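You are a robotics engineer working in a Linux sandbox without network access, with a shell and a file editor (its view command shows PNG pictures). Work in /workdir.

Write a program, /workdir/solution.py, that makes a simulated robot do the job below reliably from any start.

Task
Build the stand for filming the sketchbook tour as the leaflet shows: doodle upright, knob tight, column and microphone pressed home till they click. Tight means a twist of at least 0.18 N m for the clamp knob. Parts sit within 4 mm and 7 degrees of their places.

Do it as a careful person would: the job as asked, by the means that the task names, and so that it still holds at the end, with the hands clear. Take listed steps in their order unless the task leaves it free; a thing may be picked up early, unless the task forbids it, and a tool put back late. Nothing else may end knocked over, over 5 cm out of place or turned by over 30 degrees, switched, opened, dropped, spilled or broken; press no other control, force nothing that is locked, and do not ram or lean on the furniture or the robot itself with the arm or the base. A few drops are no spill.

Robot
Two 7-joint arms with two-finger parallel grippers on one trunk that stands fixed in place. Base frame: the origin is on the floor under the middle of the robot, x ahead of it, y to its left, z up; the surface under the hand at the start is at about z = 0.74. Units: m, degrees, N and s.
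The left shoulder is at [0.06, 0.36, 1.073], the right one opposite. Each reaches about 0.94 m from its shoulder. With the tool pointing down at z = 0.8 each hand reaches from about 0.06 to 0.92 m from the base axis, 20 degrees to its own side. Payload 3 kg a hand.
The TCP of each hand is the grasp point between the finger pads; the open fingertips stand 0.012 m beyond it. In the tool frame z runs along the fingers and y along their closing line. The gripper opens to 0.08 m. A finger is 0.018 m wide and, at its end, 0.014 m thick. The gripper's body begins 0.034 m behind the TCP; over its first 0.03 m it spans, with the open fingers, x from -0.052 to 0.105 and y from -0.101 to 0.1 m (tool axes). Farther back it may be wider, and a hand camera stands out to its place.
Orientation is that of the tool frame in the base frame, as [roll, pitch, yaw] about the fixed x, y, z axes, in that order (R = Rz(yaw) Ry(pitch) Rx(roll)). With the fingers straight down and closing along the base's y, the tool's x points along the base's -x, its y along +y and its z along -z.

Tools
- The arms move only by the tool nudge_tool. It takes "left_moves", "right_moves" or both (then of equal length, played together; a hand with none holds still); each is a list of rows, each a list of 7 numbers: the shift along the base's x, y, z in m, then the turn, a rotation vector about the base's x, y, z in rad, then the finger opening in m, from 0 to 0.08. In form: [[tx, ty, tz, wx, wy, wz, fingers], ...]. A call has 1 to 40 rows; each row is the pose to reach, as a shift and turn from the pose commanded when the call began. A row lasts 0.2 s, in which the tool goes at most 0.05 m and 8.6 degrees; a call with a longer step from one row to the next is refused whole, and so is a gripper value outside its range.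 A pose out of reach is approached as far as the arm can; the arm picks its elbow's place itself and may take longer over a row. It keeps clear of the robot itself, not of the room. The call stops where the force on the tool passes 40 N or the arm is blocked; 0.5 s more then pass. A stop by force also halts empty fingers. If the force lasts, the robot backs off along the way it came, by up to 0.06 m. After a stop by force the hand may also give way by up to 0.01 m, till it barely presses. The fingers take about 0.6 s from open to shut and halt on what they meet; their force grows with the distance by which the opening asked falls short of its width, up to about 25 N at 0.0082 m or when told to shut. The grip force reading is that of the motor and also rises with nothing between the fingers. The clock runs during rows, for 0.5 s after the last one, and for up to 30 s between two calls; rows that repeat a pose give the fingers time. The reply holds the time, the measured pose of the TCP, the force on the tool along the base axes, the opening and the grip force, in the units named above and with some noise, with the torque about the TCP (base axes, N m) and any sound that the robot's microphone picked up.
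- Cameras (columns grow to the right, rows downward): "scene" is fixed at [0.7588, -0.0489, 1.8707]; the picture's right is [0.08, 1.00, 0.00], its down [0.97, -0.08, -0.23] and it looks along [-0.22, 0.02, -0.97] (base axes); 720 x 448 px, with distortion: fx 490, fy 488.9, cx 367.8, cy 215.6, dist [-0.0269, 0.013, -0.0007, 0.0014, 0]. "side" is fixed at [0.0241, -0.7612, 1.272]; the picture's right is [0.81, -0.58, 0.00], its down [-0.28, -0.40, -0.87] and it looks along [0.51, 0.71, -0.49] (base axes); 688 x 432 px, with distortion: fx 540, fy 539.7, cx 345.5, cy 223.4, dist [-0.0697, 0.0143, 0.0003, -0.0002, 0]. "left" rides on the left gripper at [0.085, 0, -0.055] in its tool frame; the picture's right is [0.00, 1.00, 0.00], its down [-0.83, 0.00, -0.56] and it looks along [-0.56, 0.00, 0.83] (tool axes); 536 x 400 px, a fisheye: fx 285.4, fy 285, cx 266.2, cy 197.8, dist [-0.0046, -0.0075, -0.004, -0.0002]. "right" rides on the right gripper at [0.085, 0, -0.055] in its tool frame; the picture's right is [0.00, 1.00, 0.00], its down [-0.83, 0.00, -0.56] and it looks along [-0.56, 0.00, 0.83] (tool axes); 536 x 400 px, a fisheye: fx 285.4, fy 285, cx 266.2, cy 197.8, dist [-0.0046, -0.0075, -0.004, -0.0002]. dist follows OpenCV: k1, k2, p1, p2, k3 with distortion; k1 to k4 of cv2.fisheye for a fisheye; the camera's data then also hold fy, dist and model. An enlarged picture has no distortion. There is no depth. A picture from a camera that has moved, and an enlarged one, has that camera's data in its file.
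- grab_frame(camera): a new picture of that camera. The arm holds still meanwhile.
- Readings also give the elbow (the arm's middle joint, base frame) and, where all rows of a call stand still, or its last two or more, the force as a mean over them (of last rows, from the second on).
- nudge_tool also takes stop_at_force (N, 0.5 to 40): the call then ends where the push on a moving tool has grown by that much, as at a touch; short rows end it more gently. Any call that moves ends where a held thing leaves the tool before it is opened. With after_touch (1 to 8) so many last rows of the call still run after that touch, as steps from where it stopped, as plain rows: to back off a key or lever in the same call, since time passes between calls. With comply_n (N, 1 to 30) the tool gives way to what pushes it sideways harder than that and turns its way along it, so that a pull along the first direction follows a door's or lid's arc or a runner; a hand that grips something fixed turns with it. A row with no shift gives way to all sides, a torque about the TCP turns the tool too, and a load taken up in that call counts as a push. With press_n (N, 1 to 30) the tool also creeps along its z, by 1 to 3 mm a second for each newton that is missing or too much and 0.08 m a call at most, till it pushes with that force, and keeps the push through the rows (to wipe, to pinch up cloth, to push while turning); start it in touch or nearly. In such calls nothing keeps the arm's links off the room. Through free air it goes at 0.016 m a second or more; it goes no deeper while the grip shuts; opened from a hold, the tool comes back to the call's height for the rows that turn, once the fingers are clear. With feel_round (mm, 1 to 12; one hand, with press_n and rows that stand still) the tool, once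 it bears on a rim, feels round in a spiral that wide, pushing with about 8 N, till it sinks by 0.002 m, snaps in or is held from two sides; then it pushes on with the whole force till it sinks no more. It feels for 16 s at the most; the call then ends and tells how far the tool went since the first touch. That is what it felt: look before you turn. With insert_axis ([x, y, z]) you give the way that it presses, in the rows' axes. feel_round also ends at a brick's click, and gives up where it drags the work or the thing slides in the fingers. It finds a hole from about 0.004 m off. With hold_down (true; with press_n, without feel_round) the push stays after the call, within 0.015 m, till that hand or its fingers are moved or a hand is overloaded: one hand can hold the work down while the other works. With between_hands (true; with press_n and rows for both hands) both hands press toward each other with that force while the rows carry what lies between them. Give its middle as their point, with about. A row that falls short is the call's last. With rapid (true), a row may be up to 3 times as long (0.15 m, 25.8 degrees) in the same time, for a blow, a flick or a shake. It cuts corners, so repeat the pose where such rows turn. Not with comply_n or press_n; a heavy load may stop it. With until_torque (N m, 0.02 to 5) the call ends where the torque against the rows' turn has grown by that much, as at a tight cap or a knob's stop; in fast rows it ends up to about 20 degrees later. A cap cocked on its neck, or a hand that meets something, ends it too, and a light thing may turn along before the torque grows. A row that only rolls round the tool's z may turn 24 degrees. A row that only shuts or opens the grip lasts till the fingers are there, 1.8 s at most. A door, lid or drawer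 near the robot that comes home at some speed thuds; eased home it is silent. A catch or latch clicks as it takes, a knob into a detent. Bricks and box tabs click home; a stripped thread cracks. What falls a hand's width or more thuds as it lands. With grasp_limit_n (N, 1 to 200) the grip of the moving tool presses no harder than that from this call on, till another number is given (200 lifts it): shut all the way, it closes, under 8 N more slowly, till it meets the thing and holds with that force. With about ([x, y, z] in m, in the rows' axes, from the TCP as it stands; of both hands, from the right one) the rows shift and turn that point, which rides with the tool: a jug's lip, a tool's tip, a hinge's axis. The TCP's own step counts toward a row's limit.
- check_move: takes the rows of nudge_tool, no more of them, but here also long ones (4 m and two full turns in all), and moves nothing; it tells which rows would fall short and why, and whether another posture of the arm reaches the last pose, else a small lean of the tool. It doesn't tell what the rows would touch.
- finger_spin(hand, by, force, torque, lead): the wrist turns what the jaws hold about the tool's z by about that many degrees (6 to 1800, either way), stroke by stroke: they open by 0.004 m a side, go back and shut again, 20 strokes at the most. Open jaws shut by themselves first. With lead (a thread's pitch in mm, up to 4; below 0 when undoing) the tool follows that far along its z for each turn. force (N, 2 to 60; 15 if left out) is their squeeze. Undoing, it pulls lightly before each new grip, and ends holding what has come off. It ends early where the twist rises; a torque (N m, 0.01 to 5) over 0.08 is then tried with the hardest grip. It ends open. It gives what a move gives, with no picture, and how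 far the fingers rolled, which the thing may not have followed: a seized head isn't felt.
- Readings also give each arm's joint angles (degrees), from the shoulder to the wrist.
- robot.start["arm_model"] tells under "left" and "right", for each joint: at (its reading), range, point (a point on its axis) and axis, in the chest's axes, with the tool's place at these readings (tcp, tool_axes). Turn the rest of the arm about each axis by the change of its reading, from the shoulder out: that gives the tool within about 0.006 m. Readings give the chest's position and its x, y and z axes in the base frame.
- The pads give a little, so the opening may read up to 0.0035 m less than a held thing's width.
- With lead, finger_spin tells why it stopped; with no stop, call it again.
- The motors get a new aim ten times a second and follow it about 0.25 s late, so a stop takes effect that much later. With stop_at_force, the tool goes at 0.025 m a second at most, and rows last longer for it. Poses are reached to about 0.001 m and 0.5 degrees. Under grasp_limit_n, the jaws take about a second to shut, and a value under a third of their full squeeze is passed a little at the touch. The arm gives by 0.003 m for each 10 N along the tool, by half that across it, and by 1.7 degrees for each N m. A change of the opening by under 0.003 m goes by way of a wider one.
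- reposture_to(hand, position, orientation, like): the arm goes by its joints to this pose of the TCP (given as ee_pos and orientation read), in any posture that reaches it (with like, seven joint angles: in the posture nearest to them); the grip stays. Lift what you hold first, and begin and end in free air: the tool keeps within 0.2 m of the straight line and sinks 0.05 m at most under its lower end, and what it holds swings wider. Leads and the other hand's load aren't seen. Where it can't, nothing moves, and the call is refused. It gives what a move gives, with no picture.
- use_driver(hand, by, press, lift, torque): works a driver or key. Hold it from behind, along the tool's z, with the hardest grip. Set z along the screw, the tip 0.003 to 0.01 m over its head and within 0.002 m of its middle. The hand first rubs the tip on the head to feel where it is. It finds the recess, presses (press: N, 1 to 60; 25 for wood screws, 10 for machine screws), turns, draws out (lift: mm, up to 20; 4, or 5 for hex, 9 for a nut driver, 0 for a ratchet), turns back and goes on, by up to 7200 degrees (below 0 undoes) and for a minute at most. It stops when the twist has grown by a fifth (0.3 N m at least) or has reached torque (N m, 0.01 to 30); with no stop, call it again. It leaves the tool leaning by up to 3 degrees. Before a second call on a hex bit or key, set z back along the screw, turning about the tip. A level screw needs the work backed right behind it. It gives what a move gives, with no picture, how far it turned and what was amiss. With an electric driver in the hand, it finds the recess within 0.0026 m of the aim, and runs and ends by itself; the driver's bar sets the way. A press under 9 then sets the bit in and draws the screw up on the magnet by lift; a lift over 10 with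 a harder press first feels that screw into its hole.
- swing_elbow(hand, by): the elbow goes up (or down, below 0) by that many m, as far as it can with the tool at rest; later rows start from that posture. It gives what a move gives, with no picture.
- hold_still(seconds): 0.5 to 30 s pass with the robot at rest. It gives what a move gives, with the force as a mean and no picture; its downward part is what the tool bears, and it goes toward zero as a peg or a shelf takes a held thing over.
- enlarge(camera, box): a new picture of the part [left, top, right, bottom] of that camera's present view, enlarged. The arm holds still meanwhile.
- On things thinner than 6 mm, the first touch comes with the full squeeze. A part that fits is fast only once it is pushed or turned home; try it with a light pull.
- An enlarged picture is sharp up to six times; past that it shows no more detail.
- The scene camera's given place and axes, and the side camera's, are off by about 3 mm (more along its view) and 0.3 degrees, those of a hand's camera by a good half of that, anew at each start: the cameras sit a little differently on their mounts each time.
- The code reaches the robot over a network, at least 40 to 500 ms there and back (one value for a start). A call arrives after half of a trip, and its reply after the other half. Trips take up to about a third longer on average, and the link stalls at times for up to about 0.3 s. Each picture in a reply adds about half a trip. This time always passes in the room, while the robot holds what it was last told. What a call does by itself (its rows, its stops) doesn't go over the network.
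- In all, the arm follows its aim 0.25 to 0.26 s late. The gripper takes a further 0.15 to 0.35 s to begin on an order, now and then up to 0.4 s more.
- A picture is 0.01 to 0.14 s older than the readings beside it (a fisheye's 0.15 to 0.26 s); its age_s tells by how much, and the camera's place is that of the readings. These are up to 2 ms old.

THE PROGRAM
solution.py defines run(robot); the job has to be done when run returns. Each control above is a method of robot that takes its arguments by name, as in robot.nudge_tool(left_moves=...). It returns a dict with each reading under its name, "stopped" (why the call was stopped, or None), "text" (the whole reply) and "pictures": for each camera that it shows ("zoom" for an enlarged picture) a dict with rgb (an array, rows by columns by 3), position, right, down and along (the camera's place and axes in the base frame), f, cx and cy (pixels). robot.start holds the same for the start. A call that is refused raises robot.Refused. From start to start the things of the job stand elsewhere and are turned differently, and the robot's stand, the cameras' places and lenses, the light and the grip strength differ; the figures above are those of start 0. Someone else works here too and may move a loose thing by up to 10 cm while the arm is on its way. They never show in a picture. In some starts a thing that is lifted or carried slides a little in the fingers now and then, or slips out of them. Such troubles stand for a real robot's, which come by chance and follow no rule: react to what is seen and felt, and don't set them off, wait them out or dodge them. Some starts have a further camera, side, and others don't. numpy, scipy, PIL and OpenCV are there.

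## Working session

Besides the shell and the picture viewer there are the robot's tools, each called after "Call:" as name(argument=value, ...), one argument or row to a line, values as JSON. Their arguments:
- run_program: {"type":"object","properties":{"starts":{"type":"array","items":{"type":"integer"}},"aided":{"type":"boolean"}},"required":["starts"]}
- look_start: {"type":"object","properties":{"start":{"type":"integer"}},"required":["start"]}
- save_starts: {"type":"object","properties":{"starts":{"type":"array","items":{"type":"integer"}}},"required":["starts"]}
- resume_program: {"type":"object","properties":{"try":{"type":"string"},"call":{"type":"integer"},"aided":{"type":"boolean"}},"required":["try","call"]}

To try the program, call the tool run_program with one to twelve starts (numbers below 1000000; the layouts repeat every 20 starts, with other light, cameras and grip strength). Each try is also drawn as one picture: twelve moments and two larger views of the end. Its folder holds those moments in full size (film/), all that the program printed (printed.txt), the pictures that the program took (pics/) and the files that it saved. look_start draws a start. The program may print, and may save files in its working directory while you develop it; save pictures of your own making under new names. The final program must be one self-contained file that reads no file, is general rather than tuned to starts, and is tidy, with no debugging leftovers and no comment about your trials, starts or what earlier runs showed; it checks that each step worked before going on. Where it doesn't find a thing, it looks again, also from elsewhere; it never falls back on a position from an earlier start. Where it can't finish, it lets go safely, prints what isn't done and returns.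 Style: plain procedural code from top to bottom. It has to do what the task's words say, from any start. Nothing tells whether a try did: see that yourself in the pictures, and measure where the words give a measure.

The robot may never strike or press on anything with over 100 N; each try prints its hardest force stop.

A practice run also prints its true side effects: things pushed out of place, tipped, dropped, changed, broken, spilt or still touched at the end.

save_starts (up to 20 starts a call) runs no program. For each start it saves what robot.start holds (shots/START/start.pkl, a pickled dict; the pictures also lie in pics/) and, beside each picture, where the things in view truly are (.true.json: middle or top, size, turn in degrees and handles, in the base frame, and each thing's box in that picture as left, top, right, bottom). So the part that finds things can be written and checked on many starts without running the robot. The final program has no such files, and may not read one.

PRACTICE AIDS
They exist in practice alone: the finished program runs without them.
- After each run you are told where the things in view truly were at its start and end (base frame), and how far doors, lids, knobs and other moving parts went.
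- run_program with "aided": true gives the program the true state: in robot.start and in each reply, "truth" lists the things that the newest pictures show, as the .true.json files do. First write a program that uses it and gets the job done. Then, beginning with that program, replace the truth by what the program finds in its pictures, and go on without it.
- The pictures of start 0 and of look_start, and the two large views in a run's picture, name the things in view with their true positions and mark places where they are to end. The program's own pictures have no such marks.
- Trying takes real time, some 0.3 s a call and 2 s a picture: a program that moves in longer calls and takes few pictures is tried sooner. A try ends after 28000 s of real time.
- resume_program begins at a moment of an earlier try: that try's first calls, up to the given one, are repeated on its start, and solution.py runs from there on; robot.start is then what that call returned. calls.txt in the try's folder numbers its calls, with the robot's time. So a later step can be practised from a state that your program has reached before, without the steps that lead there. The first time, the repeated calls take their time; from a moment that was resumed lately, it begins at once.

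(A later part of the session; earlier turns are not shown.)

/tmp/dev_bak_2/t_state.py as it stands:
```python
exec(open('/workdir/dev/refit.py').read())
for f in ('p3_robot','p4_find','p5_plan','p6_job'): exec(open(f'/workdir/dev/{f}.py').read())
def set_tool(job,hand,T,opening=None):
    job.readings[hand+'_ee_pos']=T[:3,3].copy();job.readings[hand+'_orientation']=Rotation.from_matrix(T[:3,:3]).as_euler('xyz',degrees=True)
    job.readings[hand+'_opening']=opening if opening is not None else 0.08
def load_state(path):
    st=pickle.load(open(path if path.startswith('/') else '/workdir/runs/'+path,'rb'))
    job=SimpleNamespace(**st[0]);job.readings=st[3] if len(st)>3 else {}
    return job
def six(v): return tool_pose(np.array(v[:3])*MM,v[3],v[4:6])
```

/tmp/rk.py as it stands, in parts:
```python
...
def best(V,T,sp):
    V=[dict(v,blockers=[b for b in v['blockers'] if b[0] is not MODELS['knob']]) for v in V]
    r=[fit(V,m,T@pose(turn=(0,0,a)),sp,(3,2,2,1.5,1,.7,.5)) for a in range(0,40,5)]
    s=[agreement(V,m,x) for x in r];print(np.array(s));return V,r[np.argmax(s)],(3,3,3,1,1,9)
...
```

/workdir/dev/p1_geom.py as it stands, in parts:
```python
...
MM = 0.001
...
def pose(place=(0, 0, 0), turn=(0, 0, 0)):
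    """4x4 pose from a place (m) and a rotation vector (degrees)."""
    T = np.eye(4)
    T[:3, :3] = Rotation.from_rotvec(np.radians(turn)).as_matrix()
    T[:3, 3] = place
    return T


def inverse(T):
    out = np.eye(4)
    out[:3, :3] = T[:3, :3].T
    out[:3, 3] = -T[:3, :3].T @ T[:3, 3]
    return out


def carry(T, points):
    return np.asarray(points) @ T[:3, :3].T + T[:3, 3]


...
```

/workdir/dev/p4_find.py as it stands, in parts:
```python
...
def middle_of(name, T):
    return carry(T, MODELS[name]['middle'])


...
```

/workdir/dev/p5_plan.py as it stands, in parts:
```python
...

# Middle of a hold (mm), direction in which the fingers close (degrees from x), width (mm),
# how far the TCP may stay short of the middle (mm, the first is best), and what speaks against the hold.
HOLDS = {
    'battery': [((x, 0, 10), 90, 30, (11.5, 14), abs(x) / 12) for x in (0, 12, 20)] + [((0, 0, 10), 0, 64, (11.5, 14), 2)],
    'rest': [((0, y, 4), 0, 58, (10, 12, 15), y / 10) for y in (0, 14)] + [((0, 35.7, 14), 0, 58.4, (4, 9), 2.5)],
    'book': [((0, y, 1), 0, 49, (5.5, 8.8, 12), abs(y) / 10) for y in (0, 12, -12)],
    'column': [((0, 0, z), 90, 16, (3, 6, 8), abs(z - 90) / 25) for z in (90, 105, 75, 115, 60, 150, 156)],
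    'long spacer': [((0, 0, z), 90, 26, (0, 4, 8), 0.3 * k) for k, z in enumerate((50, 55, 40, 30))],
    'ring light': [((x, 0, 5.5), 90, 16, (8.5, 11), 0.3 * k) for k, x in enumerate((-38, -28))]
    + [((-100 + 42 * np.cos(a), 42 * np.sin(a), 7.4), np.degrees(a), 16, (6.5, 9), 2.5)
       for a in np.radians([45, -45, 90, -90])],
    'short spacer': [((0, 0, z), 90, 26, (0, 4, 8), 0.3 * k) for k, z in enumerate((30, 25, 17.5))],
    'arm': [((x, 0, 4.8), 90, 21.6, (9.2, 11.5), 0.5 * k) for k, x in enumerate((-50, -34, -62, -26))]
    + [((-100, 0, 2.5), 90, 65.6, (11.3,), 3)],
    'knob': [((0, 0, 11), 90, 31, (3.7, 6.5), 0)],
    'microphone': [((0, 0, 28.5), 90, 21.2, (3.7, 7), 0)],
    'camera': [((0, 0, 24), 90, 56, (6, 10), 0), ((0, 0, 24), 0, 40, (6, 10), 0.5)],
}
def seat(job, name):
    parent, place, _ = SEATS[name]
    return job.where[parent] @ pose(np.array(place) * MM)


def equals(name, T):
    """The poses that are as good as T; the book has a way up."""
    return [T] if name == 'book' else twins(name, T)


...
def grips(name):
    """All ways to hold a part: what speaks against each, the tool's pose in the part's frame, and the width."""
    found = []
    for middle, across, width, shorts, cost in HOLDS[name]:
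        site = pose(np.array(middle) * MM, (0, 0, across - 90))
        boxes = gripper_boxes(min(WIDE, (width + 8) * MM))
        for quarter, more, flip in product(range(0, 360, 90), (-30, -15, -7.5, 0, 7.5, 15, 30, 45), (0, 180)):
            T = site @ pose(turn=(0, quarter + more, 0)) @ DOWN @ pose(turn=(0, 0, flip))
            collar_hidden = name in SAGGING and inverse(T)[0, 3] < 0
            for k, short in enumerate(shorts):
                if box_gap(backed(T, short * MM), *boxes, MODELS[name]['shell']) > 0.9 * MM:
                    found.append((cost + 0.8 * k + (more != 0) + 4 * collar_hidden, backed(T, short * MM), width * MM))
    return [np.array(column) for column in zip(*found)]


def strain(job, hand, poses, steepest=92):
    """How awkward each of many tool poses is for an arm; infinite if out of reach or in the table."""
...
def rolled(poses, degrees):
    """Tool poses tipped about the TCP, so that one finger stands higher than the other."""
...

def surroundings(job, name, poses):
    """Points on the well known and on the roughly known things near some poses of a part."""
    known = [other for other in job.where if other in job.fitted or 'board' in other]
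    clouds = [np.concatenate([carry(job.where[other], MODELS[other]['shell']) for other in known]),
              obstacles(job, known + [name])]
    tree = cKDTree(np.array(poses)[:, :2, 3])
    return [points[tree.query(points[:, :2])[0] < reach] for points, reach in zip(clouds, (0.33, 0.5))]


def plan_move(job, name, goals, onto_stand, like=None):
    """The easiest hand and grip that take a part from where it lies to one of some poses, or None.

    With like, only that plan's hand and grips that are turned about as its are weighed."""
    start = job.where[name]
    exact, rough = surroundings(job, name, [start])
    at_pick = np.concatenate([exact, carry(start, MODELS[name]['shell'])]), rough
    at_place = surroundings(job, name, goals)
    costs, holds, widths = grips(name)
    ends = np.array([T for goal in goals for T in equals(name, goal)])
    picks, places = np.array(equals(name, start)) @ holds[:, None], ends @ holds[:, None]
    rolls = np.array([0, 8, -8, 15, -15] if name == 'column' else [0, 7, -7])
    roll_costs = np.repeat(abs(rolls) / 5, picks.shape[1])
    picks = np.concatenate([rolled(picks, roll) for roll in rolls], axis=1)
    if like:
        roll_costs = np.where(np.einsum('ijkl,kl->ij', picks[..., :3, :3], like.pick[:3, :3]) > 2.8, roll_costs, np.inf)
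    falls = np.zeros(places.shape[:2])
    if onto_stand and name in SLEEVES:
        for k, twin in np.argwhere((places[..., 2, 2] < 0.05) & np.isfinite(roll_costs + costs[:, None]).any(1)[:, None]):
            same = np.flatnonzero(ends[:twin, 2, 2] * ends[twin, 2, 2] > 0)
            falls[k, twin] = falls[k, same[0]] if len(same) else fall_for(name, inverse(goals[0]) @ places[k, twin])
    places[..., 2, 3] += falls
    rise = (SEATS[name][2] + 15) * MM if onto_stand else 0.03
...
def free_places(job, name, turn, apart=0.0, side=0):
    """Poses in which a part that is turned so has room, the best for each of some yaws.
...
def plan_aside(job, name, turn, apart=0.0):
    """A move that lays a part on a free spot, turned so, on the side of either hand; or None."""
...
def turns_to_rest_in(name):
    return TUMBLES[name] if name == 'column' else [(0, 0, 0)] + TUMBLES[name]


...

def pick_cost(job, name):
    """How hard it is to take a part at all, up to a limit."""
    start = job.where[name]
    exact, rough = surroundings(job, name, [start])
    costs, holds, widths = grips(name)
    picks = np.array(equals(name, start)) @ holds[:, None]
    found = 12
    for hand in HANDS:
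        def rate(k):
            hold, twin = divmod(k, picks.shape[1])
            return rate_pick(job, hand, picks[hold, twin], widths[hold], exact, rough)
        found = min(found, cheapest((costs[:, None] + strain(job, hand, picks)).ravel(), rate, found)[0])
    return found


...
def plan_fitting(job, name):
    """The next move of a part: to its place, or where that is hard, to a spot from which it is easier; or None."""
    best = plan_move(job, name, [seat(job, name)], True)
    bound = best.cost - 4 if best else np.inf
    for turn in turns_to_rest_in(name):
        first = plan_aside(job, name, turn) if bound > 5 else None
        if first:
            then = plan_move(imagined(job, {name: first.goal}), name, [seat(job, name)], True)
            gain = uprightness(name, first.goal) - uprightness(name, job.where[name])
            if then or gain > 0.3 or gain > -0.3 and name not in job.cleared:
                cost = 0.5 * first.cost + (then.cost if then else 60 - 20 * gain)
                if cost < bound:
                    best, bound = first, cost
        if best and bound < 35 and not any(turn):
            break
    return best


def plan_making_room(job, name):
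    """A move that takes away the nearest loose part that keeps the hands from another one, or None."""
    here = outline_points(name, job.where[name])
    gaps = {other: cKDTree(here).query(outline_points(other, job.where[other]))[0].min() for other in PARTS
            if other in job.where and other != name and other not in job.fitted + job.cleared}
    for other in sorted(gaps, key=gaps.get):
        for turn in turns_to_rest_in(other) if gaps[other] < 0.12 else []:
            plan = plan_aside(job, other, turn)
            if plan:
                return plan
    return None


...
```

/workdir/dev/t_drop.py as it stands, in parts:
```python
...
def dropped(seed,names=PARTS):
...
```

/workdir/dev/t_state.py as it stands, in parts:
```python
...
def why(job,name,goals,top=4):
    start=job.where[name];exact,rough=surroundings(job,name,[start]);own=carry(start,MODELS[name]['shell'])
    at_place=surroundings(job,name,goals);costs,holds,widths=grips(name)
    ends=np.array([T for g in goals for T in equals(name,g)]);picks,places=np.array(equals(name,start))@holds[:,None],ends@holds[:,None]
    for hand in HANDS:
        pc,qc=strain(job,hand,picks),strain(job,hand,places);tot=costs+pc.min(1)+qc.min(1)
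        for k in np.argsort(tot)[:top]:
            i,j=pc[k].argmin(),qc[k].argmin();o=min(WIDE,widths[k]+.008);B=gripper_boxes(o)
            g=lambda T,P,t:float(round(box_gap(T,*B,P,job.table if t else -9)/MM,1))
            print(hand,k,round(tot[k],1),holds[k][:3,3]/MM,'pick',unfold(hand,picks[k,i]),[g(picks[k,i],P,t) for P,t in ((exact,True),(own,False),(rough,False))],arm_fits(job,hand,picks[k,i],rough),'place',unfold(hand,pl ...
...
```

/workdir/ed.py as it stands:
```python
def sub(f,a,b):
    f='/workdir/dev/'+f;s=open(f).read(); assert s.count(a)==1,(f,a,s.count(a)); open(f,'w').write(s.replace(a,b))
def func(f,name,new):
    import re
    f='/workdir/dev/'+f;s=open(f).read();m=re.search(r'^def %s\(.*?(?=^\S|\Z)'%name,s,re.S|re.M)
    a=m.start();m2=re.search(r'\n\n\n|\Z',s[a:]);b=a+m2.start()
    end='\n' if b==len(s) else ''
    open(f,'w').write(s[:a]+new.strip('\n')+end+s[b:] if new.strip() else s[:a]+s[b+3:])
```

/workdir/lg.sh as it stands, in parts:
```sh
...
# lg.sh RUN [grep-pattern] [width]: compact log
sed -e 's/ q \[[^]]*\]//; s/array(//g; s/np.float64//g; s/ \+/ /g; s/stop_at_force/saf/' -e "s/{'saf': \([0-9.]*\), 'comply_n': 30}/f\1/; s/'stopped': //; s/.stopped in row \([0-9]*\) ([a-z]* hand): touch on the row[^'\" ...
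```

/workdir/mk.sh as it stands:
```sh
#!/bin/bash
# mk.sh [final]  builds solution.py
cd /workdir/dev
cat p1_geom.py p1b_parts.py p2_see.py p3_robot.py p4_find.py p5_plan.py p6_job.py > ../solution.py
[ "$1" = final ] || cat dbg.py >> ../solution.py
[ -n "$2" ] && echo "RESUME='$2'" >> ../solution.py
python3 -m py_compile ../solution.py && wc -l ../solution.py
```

```bash
cd /workdir; cat > /tmp/d1.py <<'EOF'
import sys
exec(open('/workdir/dev/t_drop.py').read().split("if __name__=='__main__':\n  names")[0])
exec("def why"+open('/workdir/dev/t_state.py').read().split("def why")[1].split("def last_state")[0])
for seed in (69,):
    job,name,turn=dropped(seed); print(name,job.where[name])
    G=free_places(job,name,(0,0,0)); print([g[:3,3] for g in G]); why(job,name,G,5)
    c,h,w=grips(name); print([(round(x,1),np.round(T[:3,2],2).tolist()) for x,T,ww in zip(c,h,w) if ww>0.05][:40])
for seed in (55,254,256,252,226,76):
    job,name,turn=dropped(seed); print(seed,name,carry(inverse(job.where['base']),middle_of(name,job.where[name]))/MM, 'axis',(inverse(job.where['base'])@job.where[name])[:3,2]); 
    G=free_places(job,name,turn); why(job,name,G,2)
EOF
OMP_NUM_THREADS=1 python3 /tmp/d1.py 2>&1 | cut -c1-260 | sed 's/np.float64//g'
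```

```text
battery [[ 0.2  0.  -1.   0.6]
 [-1.   0.  -0.2  0. ]
 [ 0.   1.   0.   0.8]
 [ 0.   0.   0.   1. ]]
[array([ 0.5, -0.5,  0.7]), array([ 0.5, -0.5,  0.7]), array([ 0.5, -0.5,  0.7]), array([ 0.5, -0.5,  0.7])]
left 0 inf [-5.7  0.  20. ] pick [   0.6    0.     0.8 -106.9  -26.2  -86.1] [-75.7, 4.0, -30.8] False place [  0.5  -0.5   0.8   0.    0.  -30. ] [1.6, 1.6] False
left 1 inf [-7.   0.  22.1] pick [   0.6    0.     0.8 -106.9  -26.2  -86.1] [-75.7, 4.0, -30.9] False place [  0.5  -0.5   0.8   0.    0.  -30. ] [3.7, 3.7] False
left 2 inf [-5.7  0.  20. ] pick [  0.6   0.    0.8  73.1 -26.2 -86.1] [-75.7, 4.0, -30.8] False place [   0.5   -0.5    0.8 -180.     0.   -30. ] [4.9, 4.9] False
left 3 inf [-7.   0.  22.1] pick [  0.6   0.    0.8  73.1 -26.2 -86.1] [-75.7, 4.0, -30.9] False place [   0.5   -0.5    0.8 -180.     0.   -30. ] [7.1, 7.1] False
left 4 inf [-3.   0.  21.1] pick [  0.6   0.    0.8 -91.9  -3.  -89.9] [-75.7, 4.0, -30.6] False place [  0.5  -0.5   0.8  -0.    0.  -15. ] [6.9, 6.9] False
right 424 8.1 [-0.   5.8  0. ] pick [  0.6   0.    0.8 193.1  13.6 -58.4] [5.2, 4.0, -14.8] False place [  0.5  -0.5   0.8  -0.   -0.  -30. ] [1.6, 1.6] False
right 398 8.1 [ 0.  -5.7  0. ] pick [  0.6   0.    0.8 193.1  13.6 -58.4] [5.2, 4.0, -14.8] False place [  0.5  -0.5   0.8  -0.   -0.  -30. ] [1.6, 1.6] False
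right 334 8.1 [-0.   5.7 20. ] pick [  0.6   0.    0.8 193.1  13.6 -58.4] [5.2, 4.0, -14.8] False place [  0.5  -0.5   0.8   0.    0.  -30. ] [1.6, 1.6] False
right 360 8.1 [ 0.  -5.7 20. ] pick [  0.6   0.    0.8 193.1  13.6 -58.4] [5.2, 4.0, -14.8] False place [  0.5  -0.5   0.8   0.   -0.  -30. ] [1.6, 1.6] False
right 425 8.9 [-0.   7.  -2.1] pick [  0.6   0.    0.8 193.1  13.6 -58.4] [6.1, 4.0, -14.7] False place [  0.5  -0.5   0.8   0.   -0.  -30. ] [3.7, 3.7] False
[((3.0), [0.0, -0.5, -0.87]), ((3.8), [0.0, -0.5, -0.87]), ((3.0), [0.0, -0.5, -0.87]), ((3.8), [0.0, -0.5, -0.87]), ((3.0), [0.0, -0.26, -0.97]), ((3.8), [0.0, -0.26, -0.97]), ((3.0), [0.0,
55 camera [-86.5   6.3  34.4] axis [ 1.  -0.2  0. ]
left 108 0.8 [-6.  0. 24.] pick [  0.5   0.1   0.8 -10.4  -0.   -0. ] [-28.5, 4.0, 25.0] True place [  0.5  -0.1   0.8 -90.   -0.    0. ] [14.3, 19.8] True
left 46 0.8 [ 6.  0. 24.] pick [  0.5   0.1   0.8 -10.4  -0.    0. ] [-28.5, 4.0, 25.0] True place [  0.5  -0.1   0.8 -90.    0.    0. ] [14.3, 19.8] True
right 110 0.8 [-6.  0. 24.] pick [  0.5   0.1   0.8 169.6  -0.   -0. ] [-28.5, 4.0, 25.0] True place [ 0.5 -0.2  0.8 45.  -0.   0. ] [14.3, 19.8] True
right 44 0.8 [ 6.  0. 24.] pick [  0.5   0.1   0.8 169.6  -0.    0. ] [-28.5, 4.0, 25.0] True place [ 0.5 -0.2  0.8 45.   0.   0. ] [14.3, 19.8] True
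254 column [ 75.5 123.1  12.8] axis [-1.  -0.1  0. ]
left 0 inf [ 5.7  0.  95.7] pick [  0.6   0.1   0.8 -41.7  67.2 -59.8] [-92.2, 1.8, 25.0] False place [ 0.5 -0.6  0.8 45.  63.6 63.6] [-92.2, -92.2] False
left 1 inf [ 2.6  0.  91.5] pick [  0.6   0.1   0.8 -26.7  80.4 -40.4] [-92.2, 1.0, 25.0] False place [ 0.5 -0.6  0.8 60.  45.  77.9] [-92.2, -92.2] False
right 19 1.0 [ 3.  0. 90.] pick [0.6 0.1 0.8 3.3 0.  0. ] [-3.6, 4.4, 25.0] True place [ 0.5 -0.5  0.8  0.   0.  -0. ] [3.5, 3.5] True
right 60 1.0 [-3.  0. 90.] pick [0.6 0.1 0.8 3.3 0.  0. ] [-3.6, 4.4, 25.0] True place [ 0.5 -0.5  0.8  0.   0.   0. ] [3.5, 3.5] True
256 long spacer [158.5 -25.2  13. ] axis [0.8 0.6 0. ]
left 0 inf [ 0.  0. 50.] pick [ 0.8 -0.1  0.8 95.2 -8.2 89.6] [-92.0, 4.0, -18.7] False place [  0.5  -0.3   0.8 -30.   77.9 -45. ] [-86.0, -86.0] False
left 1 inf [-2.   0.  53.5] pick [ 0.8 -0.1  0.8 95.2 -8.2 89.6] [-92.0, 4.0, -15.7] False place [  0.5  -0.3   0.8 -30.   77.9 -45. ] [-86.0, -86.0] False
right 66 1.4 [ 0.  0. 50.] pick [ 0.8 -0.1  0.8 35.2  0.  -0. ] [-6.1, 4.0, 7.5] True place [ 0.5 -0.6  0.8 -0.   0.  -0. ] [0.7, 0.7] True
right 111 1.4 [ 0.  0. 50.] pick [ 0.8 -0.1  0.8 35.2  0.   0. ] [-6.1, 4.0, 7.5] True place [ 0.5 -0.6  0.8 -0.   0.  -0. ] [0.7, 0.7] True
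252 microphone [ 113.6 -149.    10.3] axis [-0.4  0.9  0.1]
left 33 4.3 [ 6.1  0.  32. ] pick [  0.8  -0.1   0.8 -68.8 -22.4  -8.7] [-12.3, 4.0, -3.7] True place [  0.5  -0.2   0.8 -45.  -17.  -17. ] [2.4, 8.7] True
left 123 4.3 [-6.1  0.  32. ] pick [  0.8  -0.1   0.8 -68.8 -22.4  -8.7] [-12.3, 4.0, -3.7] True place [  0.5  -0.2   0.8 -45.  -17.  -17. ] [2.4, 8.7] True
right 46 1.2 [ 3.7  0.  28.5] pick [  0.8  -0.1   0.8 111.2   5.6   2.2] [-3.0, 4.0, -9.3] True place [ 0.5 -0.2  0.8 45.   4.2 -4.2] [2.0, 7.6] True
right 108 1.2 [-3.7  0.  28.5] pick [  0.8  -0.1   0.8 111.2   5.6   2.2] [-3.0, 4.0, -9.3] True place [ 0.5 -0.2  0.8 45.   4.2 -4.2] [2.0, 7.6] True
226 microphone [26.6 20.7 24.6] axis [0.6 0.8 0.1]
left 44 2.1 [ 3.7  0.  28.5] pick [   0.6   -0.     0.8 -129.1    4.7   -3.8] [-34.9, 4.0, 25.0] True place [   0.5   -0.3    0.8 -135.8   -6.5  -14.8] [-3.1, 0.4] True
left 110 2.1 [-3.7  0.  28.5] pick [   0.6   -0.     0.8 -129.1    4.7   -3.8] [-34.9, 4.0, 25.0] True place [   0.5   -0.3    0.8 -135.8   -6.5  -14.8] [-3.1, 0.4] True
right 46 0.4 [ 3.7  0.  28.5] pick [ 0.6 -0.   0.8 50.9  4.7 -3.8] [-34.9, 4.0, 25.0] True place [ 0.5 -0.3  0.8 45.   4.2 -4.2] [2.1, 7.6] True
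right 108 0.4 [-3.7  0.  28.5] pick [ 0.6 -0.   0.8 50.9  4.7 -3.8] [-34.9, 4.0, 25.0] True place [ 0.5 -0.3  0.8 45.   4.2 -4.2] [2.1, 7.6] True
76 short spacer [28.  49.5 27.3] axis [ 0.9 -0.4  0. ]
left 66 2.1 [ 0.  0. 30.] pick [  0.7   0.    0.8 -21.8  -0.   -0. ] [-28.8, 4.0, 25.0] True place [  0.5  -0.3   0.8 -90.   -0.   -0. ] [1.2, 6.7] True
left 149 2.1 [ 0.  0. 30.] pick [  0.7   0.    0.8 -21.8   0.   -0. ] [-28.8, 4.0, 25.0] True place [  0.5  -0.3   0.8 -90.   -0.   -0. ] [1.2, 6.7] True
right 69 1.1 [ 0.  0. 30.] pick [  0.7   0.    0.8 158.2  -0.   -0. ] [-28.8, 4.0, 25.0] True place [ 0.5 -0.3  0.8 90.  -0.  -0. ] [1.2, 6.7] True
right 146 1.1 [ 0.  0. 30.] pick [  0.7   0.    0.8 158.2   0.   -0. ] [-28.8, 4.0, 25.0] True place [ 0.5 -0.3  0.8 90.  -0.  -0. ] [1.2, 6.7] True
```

```bash
cd /workdir; cat > /tmp/e4.py <<'EOF'
from ed import *
sub('p5_plan.py',"# Middle of a hold (mm), direction in which the fingers close (degrees from x), width (mm),","# Middle of a hold (mm), direction in which the fingers close (degrees from x, or None for z), width (mm),")
sub('p5_plan.py',"""    'battery': [((x, 0, 10), 90, 30, (11.5, 14), abs(x) / 12) for x in (0, 12, 20)] + [((0, 0, 10), 0, 64, (11.5, 14), 2)],""",
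"""    'battery': [((x, 0, 10), 90, 30, (11.5, 14), abs(x) / 12) for x in (0, 12, 20)]
    + [((0, 0, 10), 0, 64, (11.5, 14), 2), ((0, 0, 10), None, 20, (4, 9), 2)],""")
sub('p5_plan.py',"""enumerate((50, 55, 40, 30))],""","""enumerate((50, 55, 40, 30))]
    + [((0, 0, 30), None, 60, (4, 8), 3)],""")
sub('p5_plan.py',"""enumerate((30, 25, 17.5))],""","""enumerate((30, 25, 17.5))]
    + [((0, 0, 17.5), None, 35, (4, 8), 3)],""")
sub('p5_plan.py',"""    'knob': [((0, 0, 11), 90, 31, (3.7, 6.5), 0)],
    'microphone': [((0, 0, 28.5), 90, 21.2, (3.7, 7), 0)],
    'camera': [((0, 0, 24), 90, 56, (6, 10), 0), ((0, 0, 24), 0, 40, (6, 10), 0.5)],""",
"""    'knob': [((0, 0, 11), 90, 31, (3.7, 6.5, 9.3), 0), ((0, 0, 9), None, 18, (2, 6), 3)],
    'microphone': [((0, 0, 28.5), 90, 21.2, (3.7, 7, 9.5), 0), ((0, 0, 9), 90, 16, (6, 9), 4)],
    'camera': [((0, 0, 24), 90, 56, (6, 10), 0), ((0, 0, 24), 0, 40, (6, 10), 0.5), ((0, 0, 18.3), None, 36.6, (3, 8), 2)],""")
sub('p5_plan.py',"site = pose(np.array(middle) * MM, (0, 0, across - 90))","site = pose(np.array(middle) * MM, (90, 0, 0) if across is None else (0, 0, across - 90))")
sub('p5_plan.py','''def pick_cost(job, name):
    """How hard it is to take a part at all, up to a limit."""''','''def pick_cost(job, name, limit=12):
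    """How hard it is to take a part at all, up to a limit."""''')
sub('p5_plan.py',"    found = 12\n","    found = limit\n")
sub('p5_plan.py',"    picks = np.array(equals(name, start)) @ holds[:, None]\n    found","    picks, roll_costs = ways_to_pick(name, start)\n    found")
sub('p5_plan.py',"(costs[:, None] + strain(job, hand, picks)).ravel()","(costs[:, None] + roll_costs + strain(job, hand, picks)).ravel()")
sub('p5_plan.py','''    picks, places = np.array(equals(name, start)) @ holds[:, None], ends @ holds[:, None]
    rolls = np.array([0, 8, -8, 15, -15] if name == 'column' else [0, 7, -7])
    roll_costs = np.repeat(abs(rolls) / 5, picks.shape[1])
    picks = np.concatenate([rolled(picks, roll) for roll in rolls], axis=1)
''','''    (picks, roll_costs), places = ways_to_pick(name, start), ends @ holds[:, None]
''')
sub('p5_plan.py','''def surroundings(job, name, poses):''','''def ways_to_pick(name, T):
    """For each grip the tool poses that give it on a part that lies so, and what speaks against their rolls."""
    picks = np.array(equals(name, T)) @ grips(name)[1][:, None]
    rolls = np.array([0, 8, -8, 15, -15] if name == 'column' else [0, 7, -7])
    return np.concatenate([rolled(picks, roll) for roll in rolls], axis=1), np.repeat(abs(rolls) / 5, picks.shape[1])


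def surroundings(job, name, poses):''')
sub('p5_plan.py','''    start = job.where[name]
    exact, rough = surroundings(job, name, [start])
    costs, holds, widths = grips(name)
    picks, roll''','''    start = job.where[name]
    exact, rough = surroundings(job, name, [start])
    costs, _, widths = grips(name)
    picks, roll''')
sub('p5_plan.py','''    best = plan_move(job, name, [seat(job, name)], True)
    bound = best.cost - 4 if best else np.inf
''','''    best = plan_move(job, name, [seat(job, name)], True)
    if best is None and pick_cost(job, name, 20) == 20:
        return None
    bound = best.cost - 4 if best else np.inf
''')
sub('p5_plan.py',"for turn in turns_to_rest_in(other) if gaps[other] < 0.12 else []:","for turn in turns_to_rest_in(other) if gaps[other] < 0.12 and pick_cost(job, other) < 12 else []:")
EOF
PYTHONPATH=. python3 /tmp/e4.py; cat > /tmp/d1.py <<'EOF'
import sys
exec(open('/workdir/dev/t_drop.py').read().split("if __name__=='__main__':\n  names")[0])
exec("def why"+open('/workdir/dev/t_state.py').read().split("def why")[1].split("def last_state")[0].replace("for k in np.argsort(tot)[:top]:","for k in np.argsort(tot)[:top]:\n            if tot[k]>99: break"))
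for seed in (69,23):
    job,name,turn=dropped(seed); p=plan_aside(job,name,turn); job.where[name]=p.goal; print(p.goal)
    G=free_places(job,name,(0,0,0)); print([g[:3,3]*100 for g in G]); why(job,name,G,5)
EOF
OMP_NUM_THREADS=1 python3 /tmp/d1.py 2>&1 | cut -c1-260 | sed 's/np.float64//g'
```

```text
[[ 0.  -0.   1.   0.5]
 [ 1.   0.  -0.  -0.5]
 [ 0.   1.   0.   0.8]
 [ 0.   0.   0.   1. ]]
[array([ 54., -52.,  74.]), array([ 54., -52.,  74.]), array([ 52., -52.,  74.]), array([ 54., -52.,  74.])]
[[ 0.  -0.   1.   0.6]
 [ 1.   0.  -0.  -0.5]
 [ 0.   1.   0.   0.8]
 [ 0.   0.   0.   1. ]]
[array([ 58., -44.,  74.]), array([ 58., -46.,  74.]), array([ 56., -46.,  74.]), array([ 58., -46.,  74.])]
```

```bash
cd /workdir; cat >> /tmp/d1.py <<'EOF'
c,h,w=grips('battery'); K=[k for k in range(len(c)) if w[k]>0.05 and abs(abs(h[k][2,2])-0.707)<0.01]
print(len(K))
picks,rc=ways_to_pick(name,job.where[name]); ends=np.array([T for g in G for T in equals(name,g)])
for k in K: print(k,h[k][:3,2],h[k][:3,0],strain(job,'right',picks[k]).min(),strain(job,'right',ends@h[k]).min())
EOF
OMP_NUM_THREADS=1 python3 /tmp/d1.py 2>&1 | cut -c1-260 | sed 's/np.float64//g' | tail -18
```

```text
[array([ 58., -44.,  74.]), array([ 58., -46.,  74.]), array([ 56., -46.,  74.]), array([ 58., -46.,  74.])]
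16
362 [-0.   0.7 -0.7] [-0.   0.7  0.7] inf 2.1383461771035988
363 [-0.   0.7 -0.7] [-0.   0.7  0.7] inf 2.13811964888759
364 [-0.   0.7 -0.7] [ 0.  -0.7 -0.7] 2.4417267462569794 inf
365 [-0.   0.7 -0.7] [ 0.  -0.7 -0.7] 2.4487392925282947 inf
394 [-0.   0.7  0.7] [ 0.  -0.7  0.7] 2.4417267462569776 inf
395 [-0.   0.7  0.7] [ 0.  -0.7  0.7] 2.4487392925282934 inf
396 [-0.   0.7  0.7] [-0.   0.7 -0.7] inf 2.1383461771035996
397 [-0.   0.7  0.7] [-0.   0.7 -0.7] inf 2.1381196488875904
426 [ 0.  -0.7  0.7] [ 0.  -0.7 -0.7] inf 2.1383461771035996
427 [ 0.  -0.7  0.7] [ 0.  -0.7 -0.7] inf 2.1381196488875904
428 [ 0.  -0.7  0.7] [-0.   0.7  0.7] 2.4417267462569794 inf
429 [ 0.  -0.7  0.7] [-0.   0.7  0.7] 2.4487392925282947 inf
458 [ 0.  -0.7 -0.7] [-0.   0.7 -0.7] 2.4417267462569776 inf
459 [ 0.  -0.7 -0.7] [-0.   0.7 -0.7] 2.448739292528293 inf
460 [ 0.  -0.7 -0.7] [ 0.  -0.7  0.7] inf 2.1383461771035996
461 [ 0.  -0.7 -0.7] [ 0.  -0.7  0.7] inf 2.1381196488875904
```

```bash
cd /workdir; ./mk.sh; python3 -m pyflakes solution.py 2>&1 | head
```

```text
2245 ../solution.py
python3.13: No module named pyflakes
```

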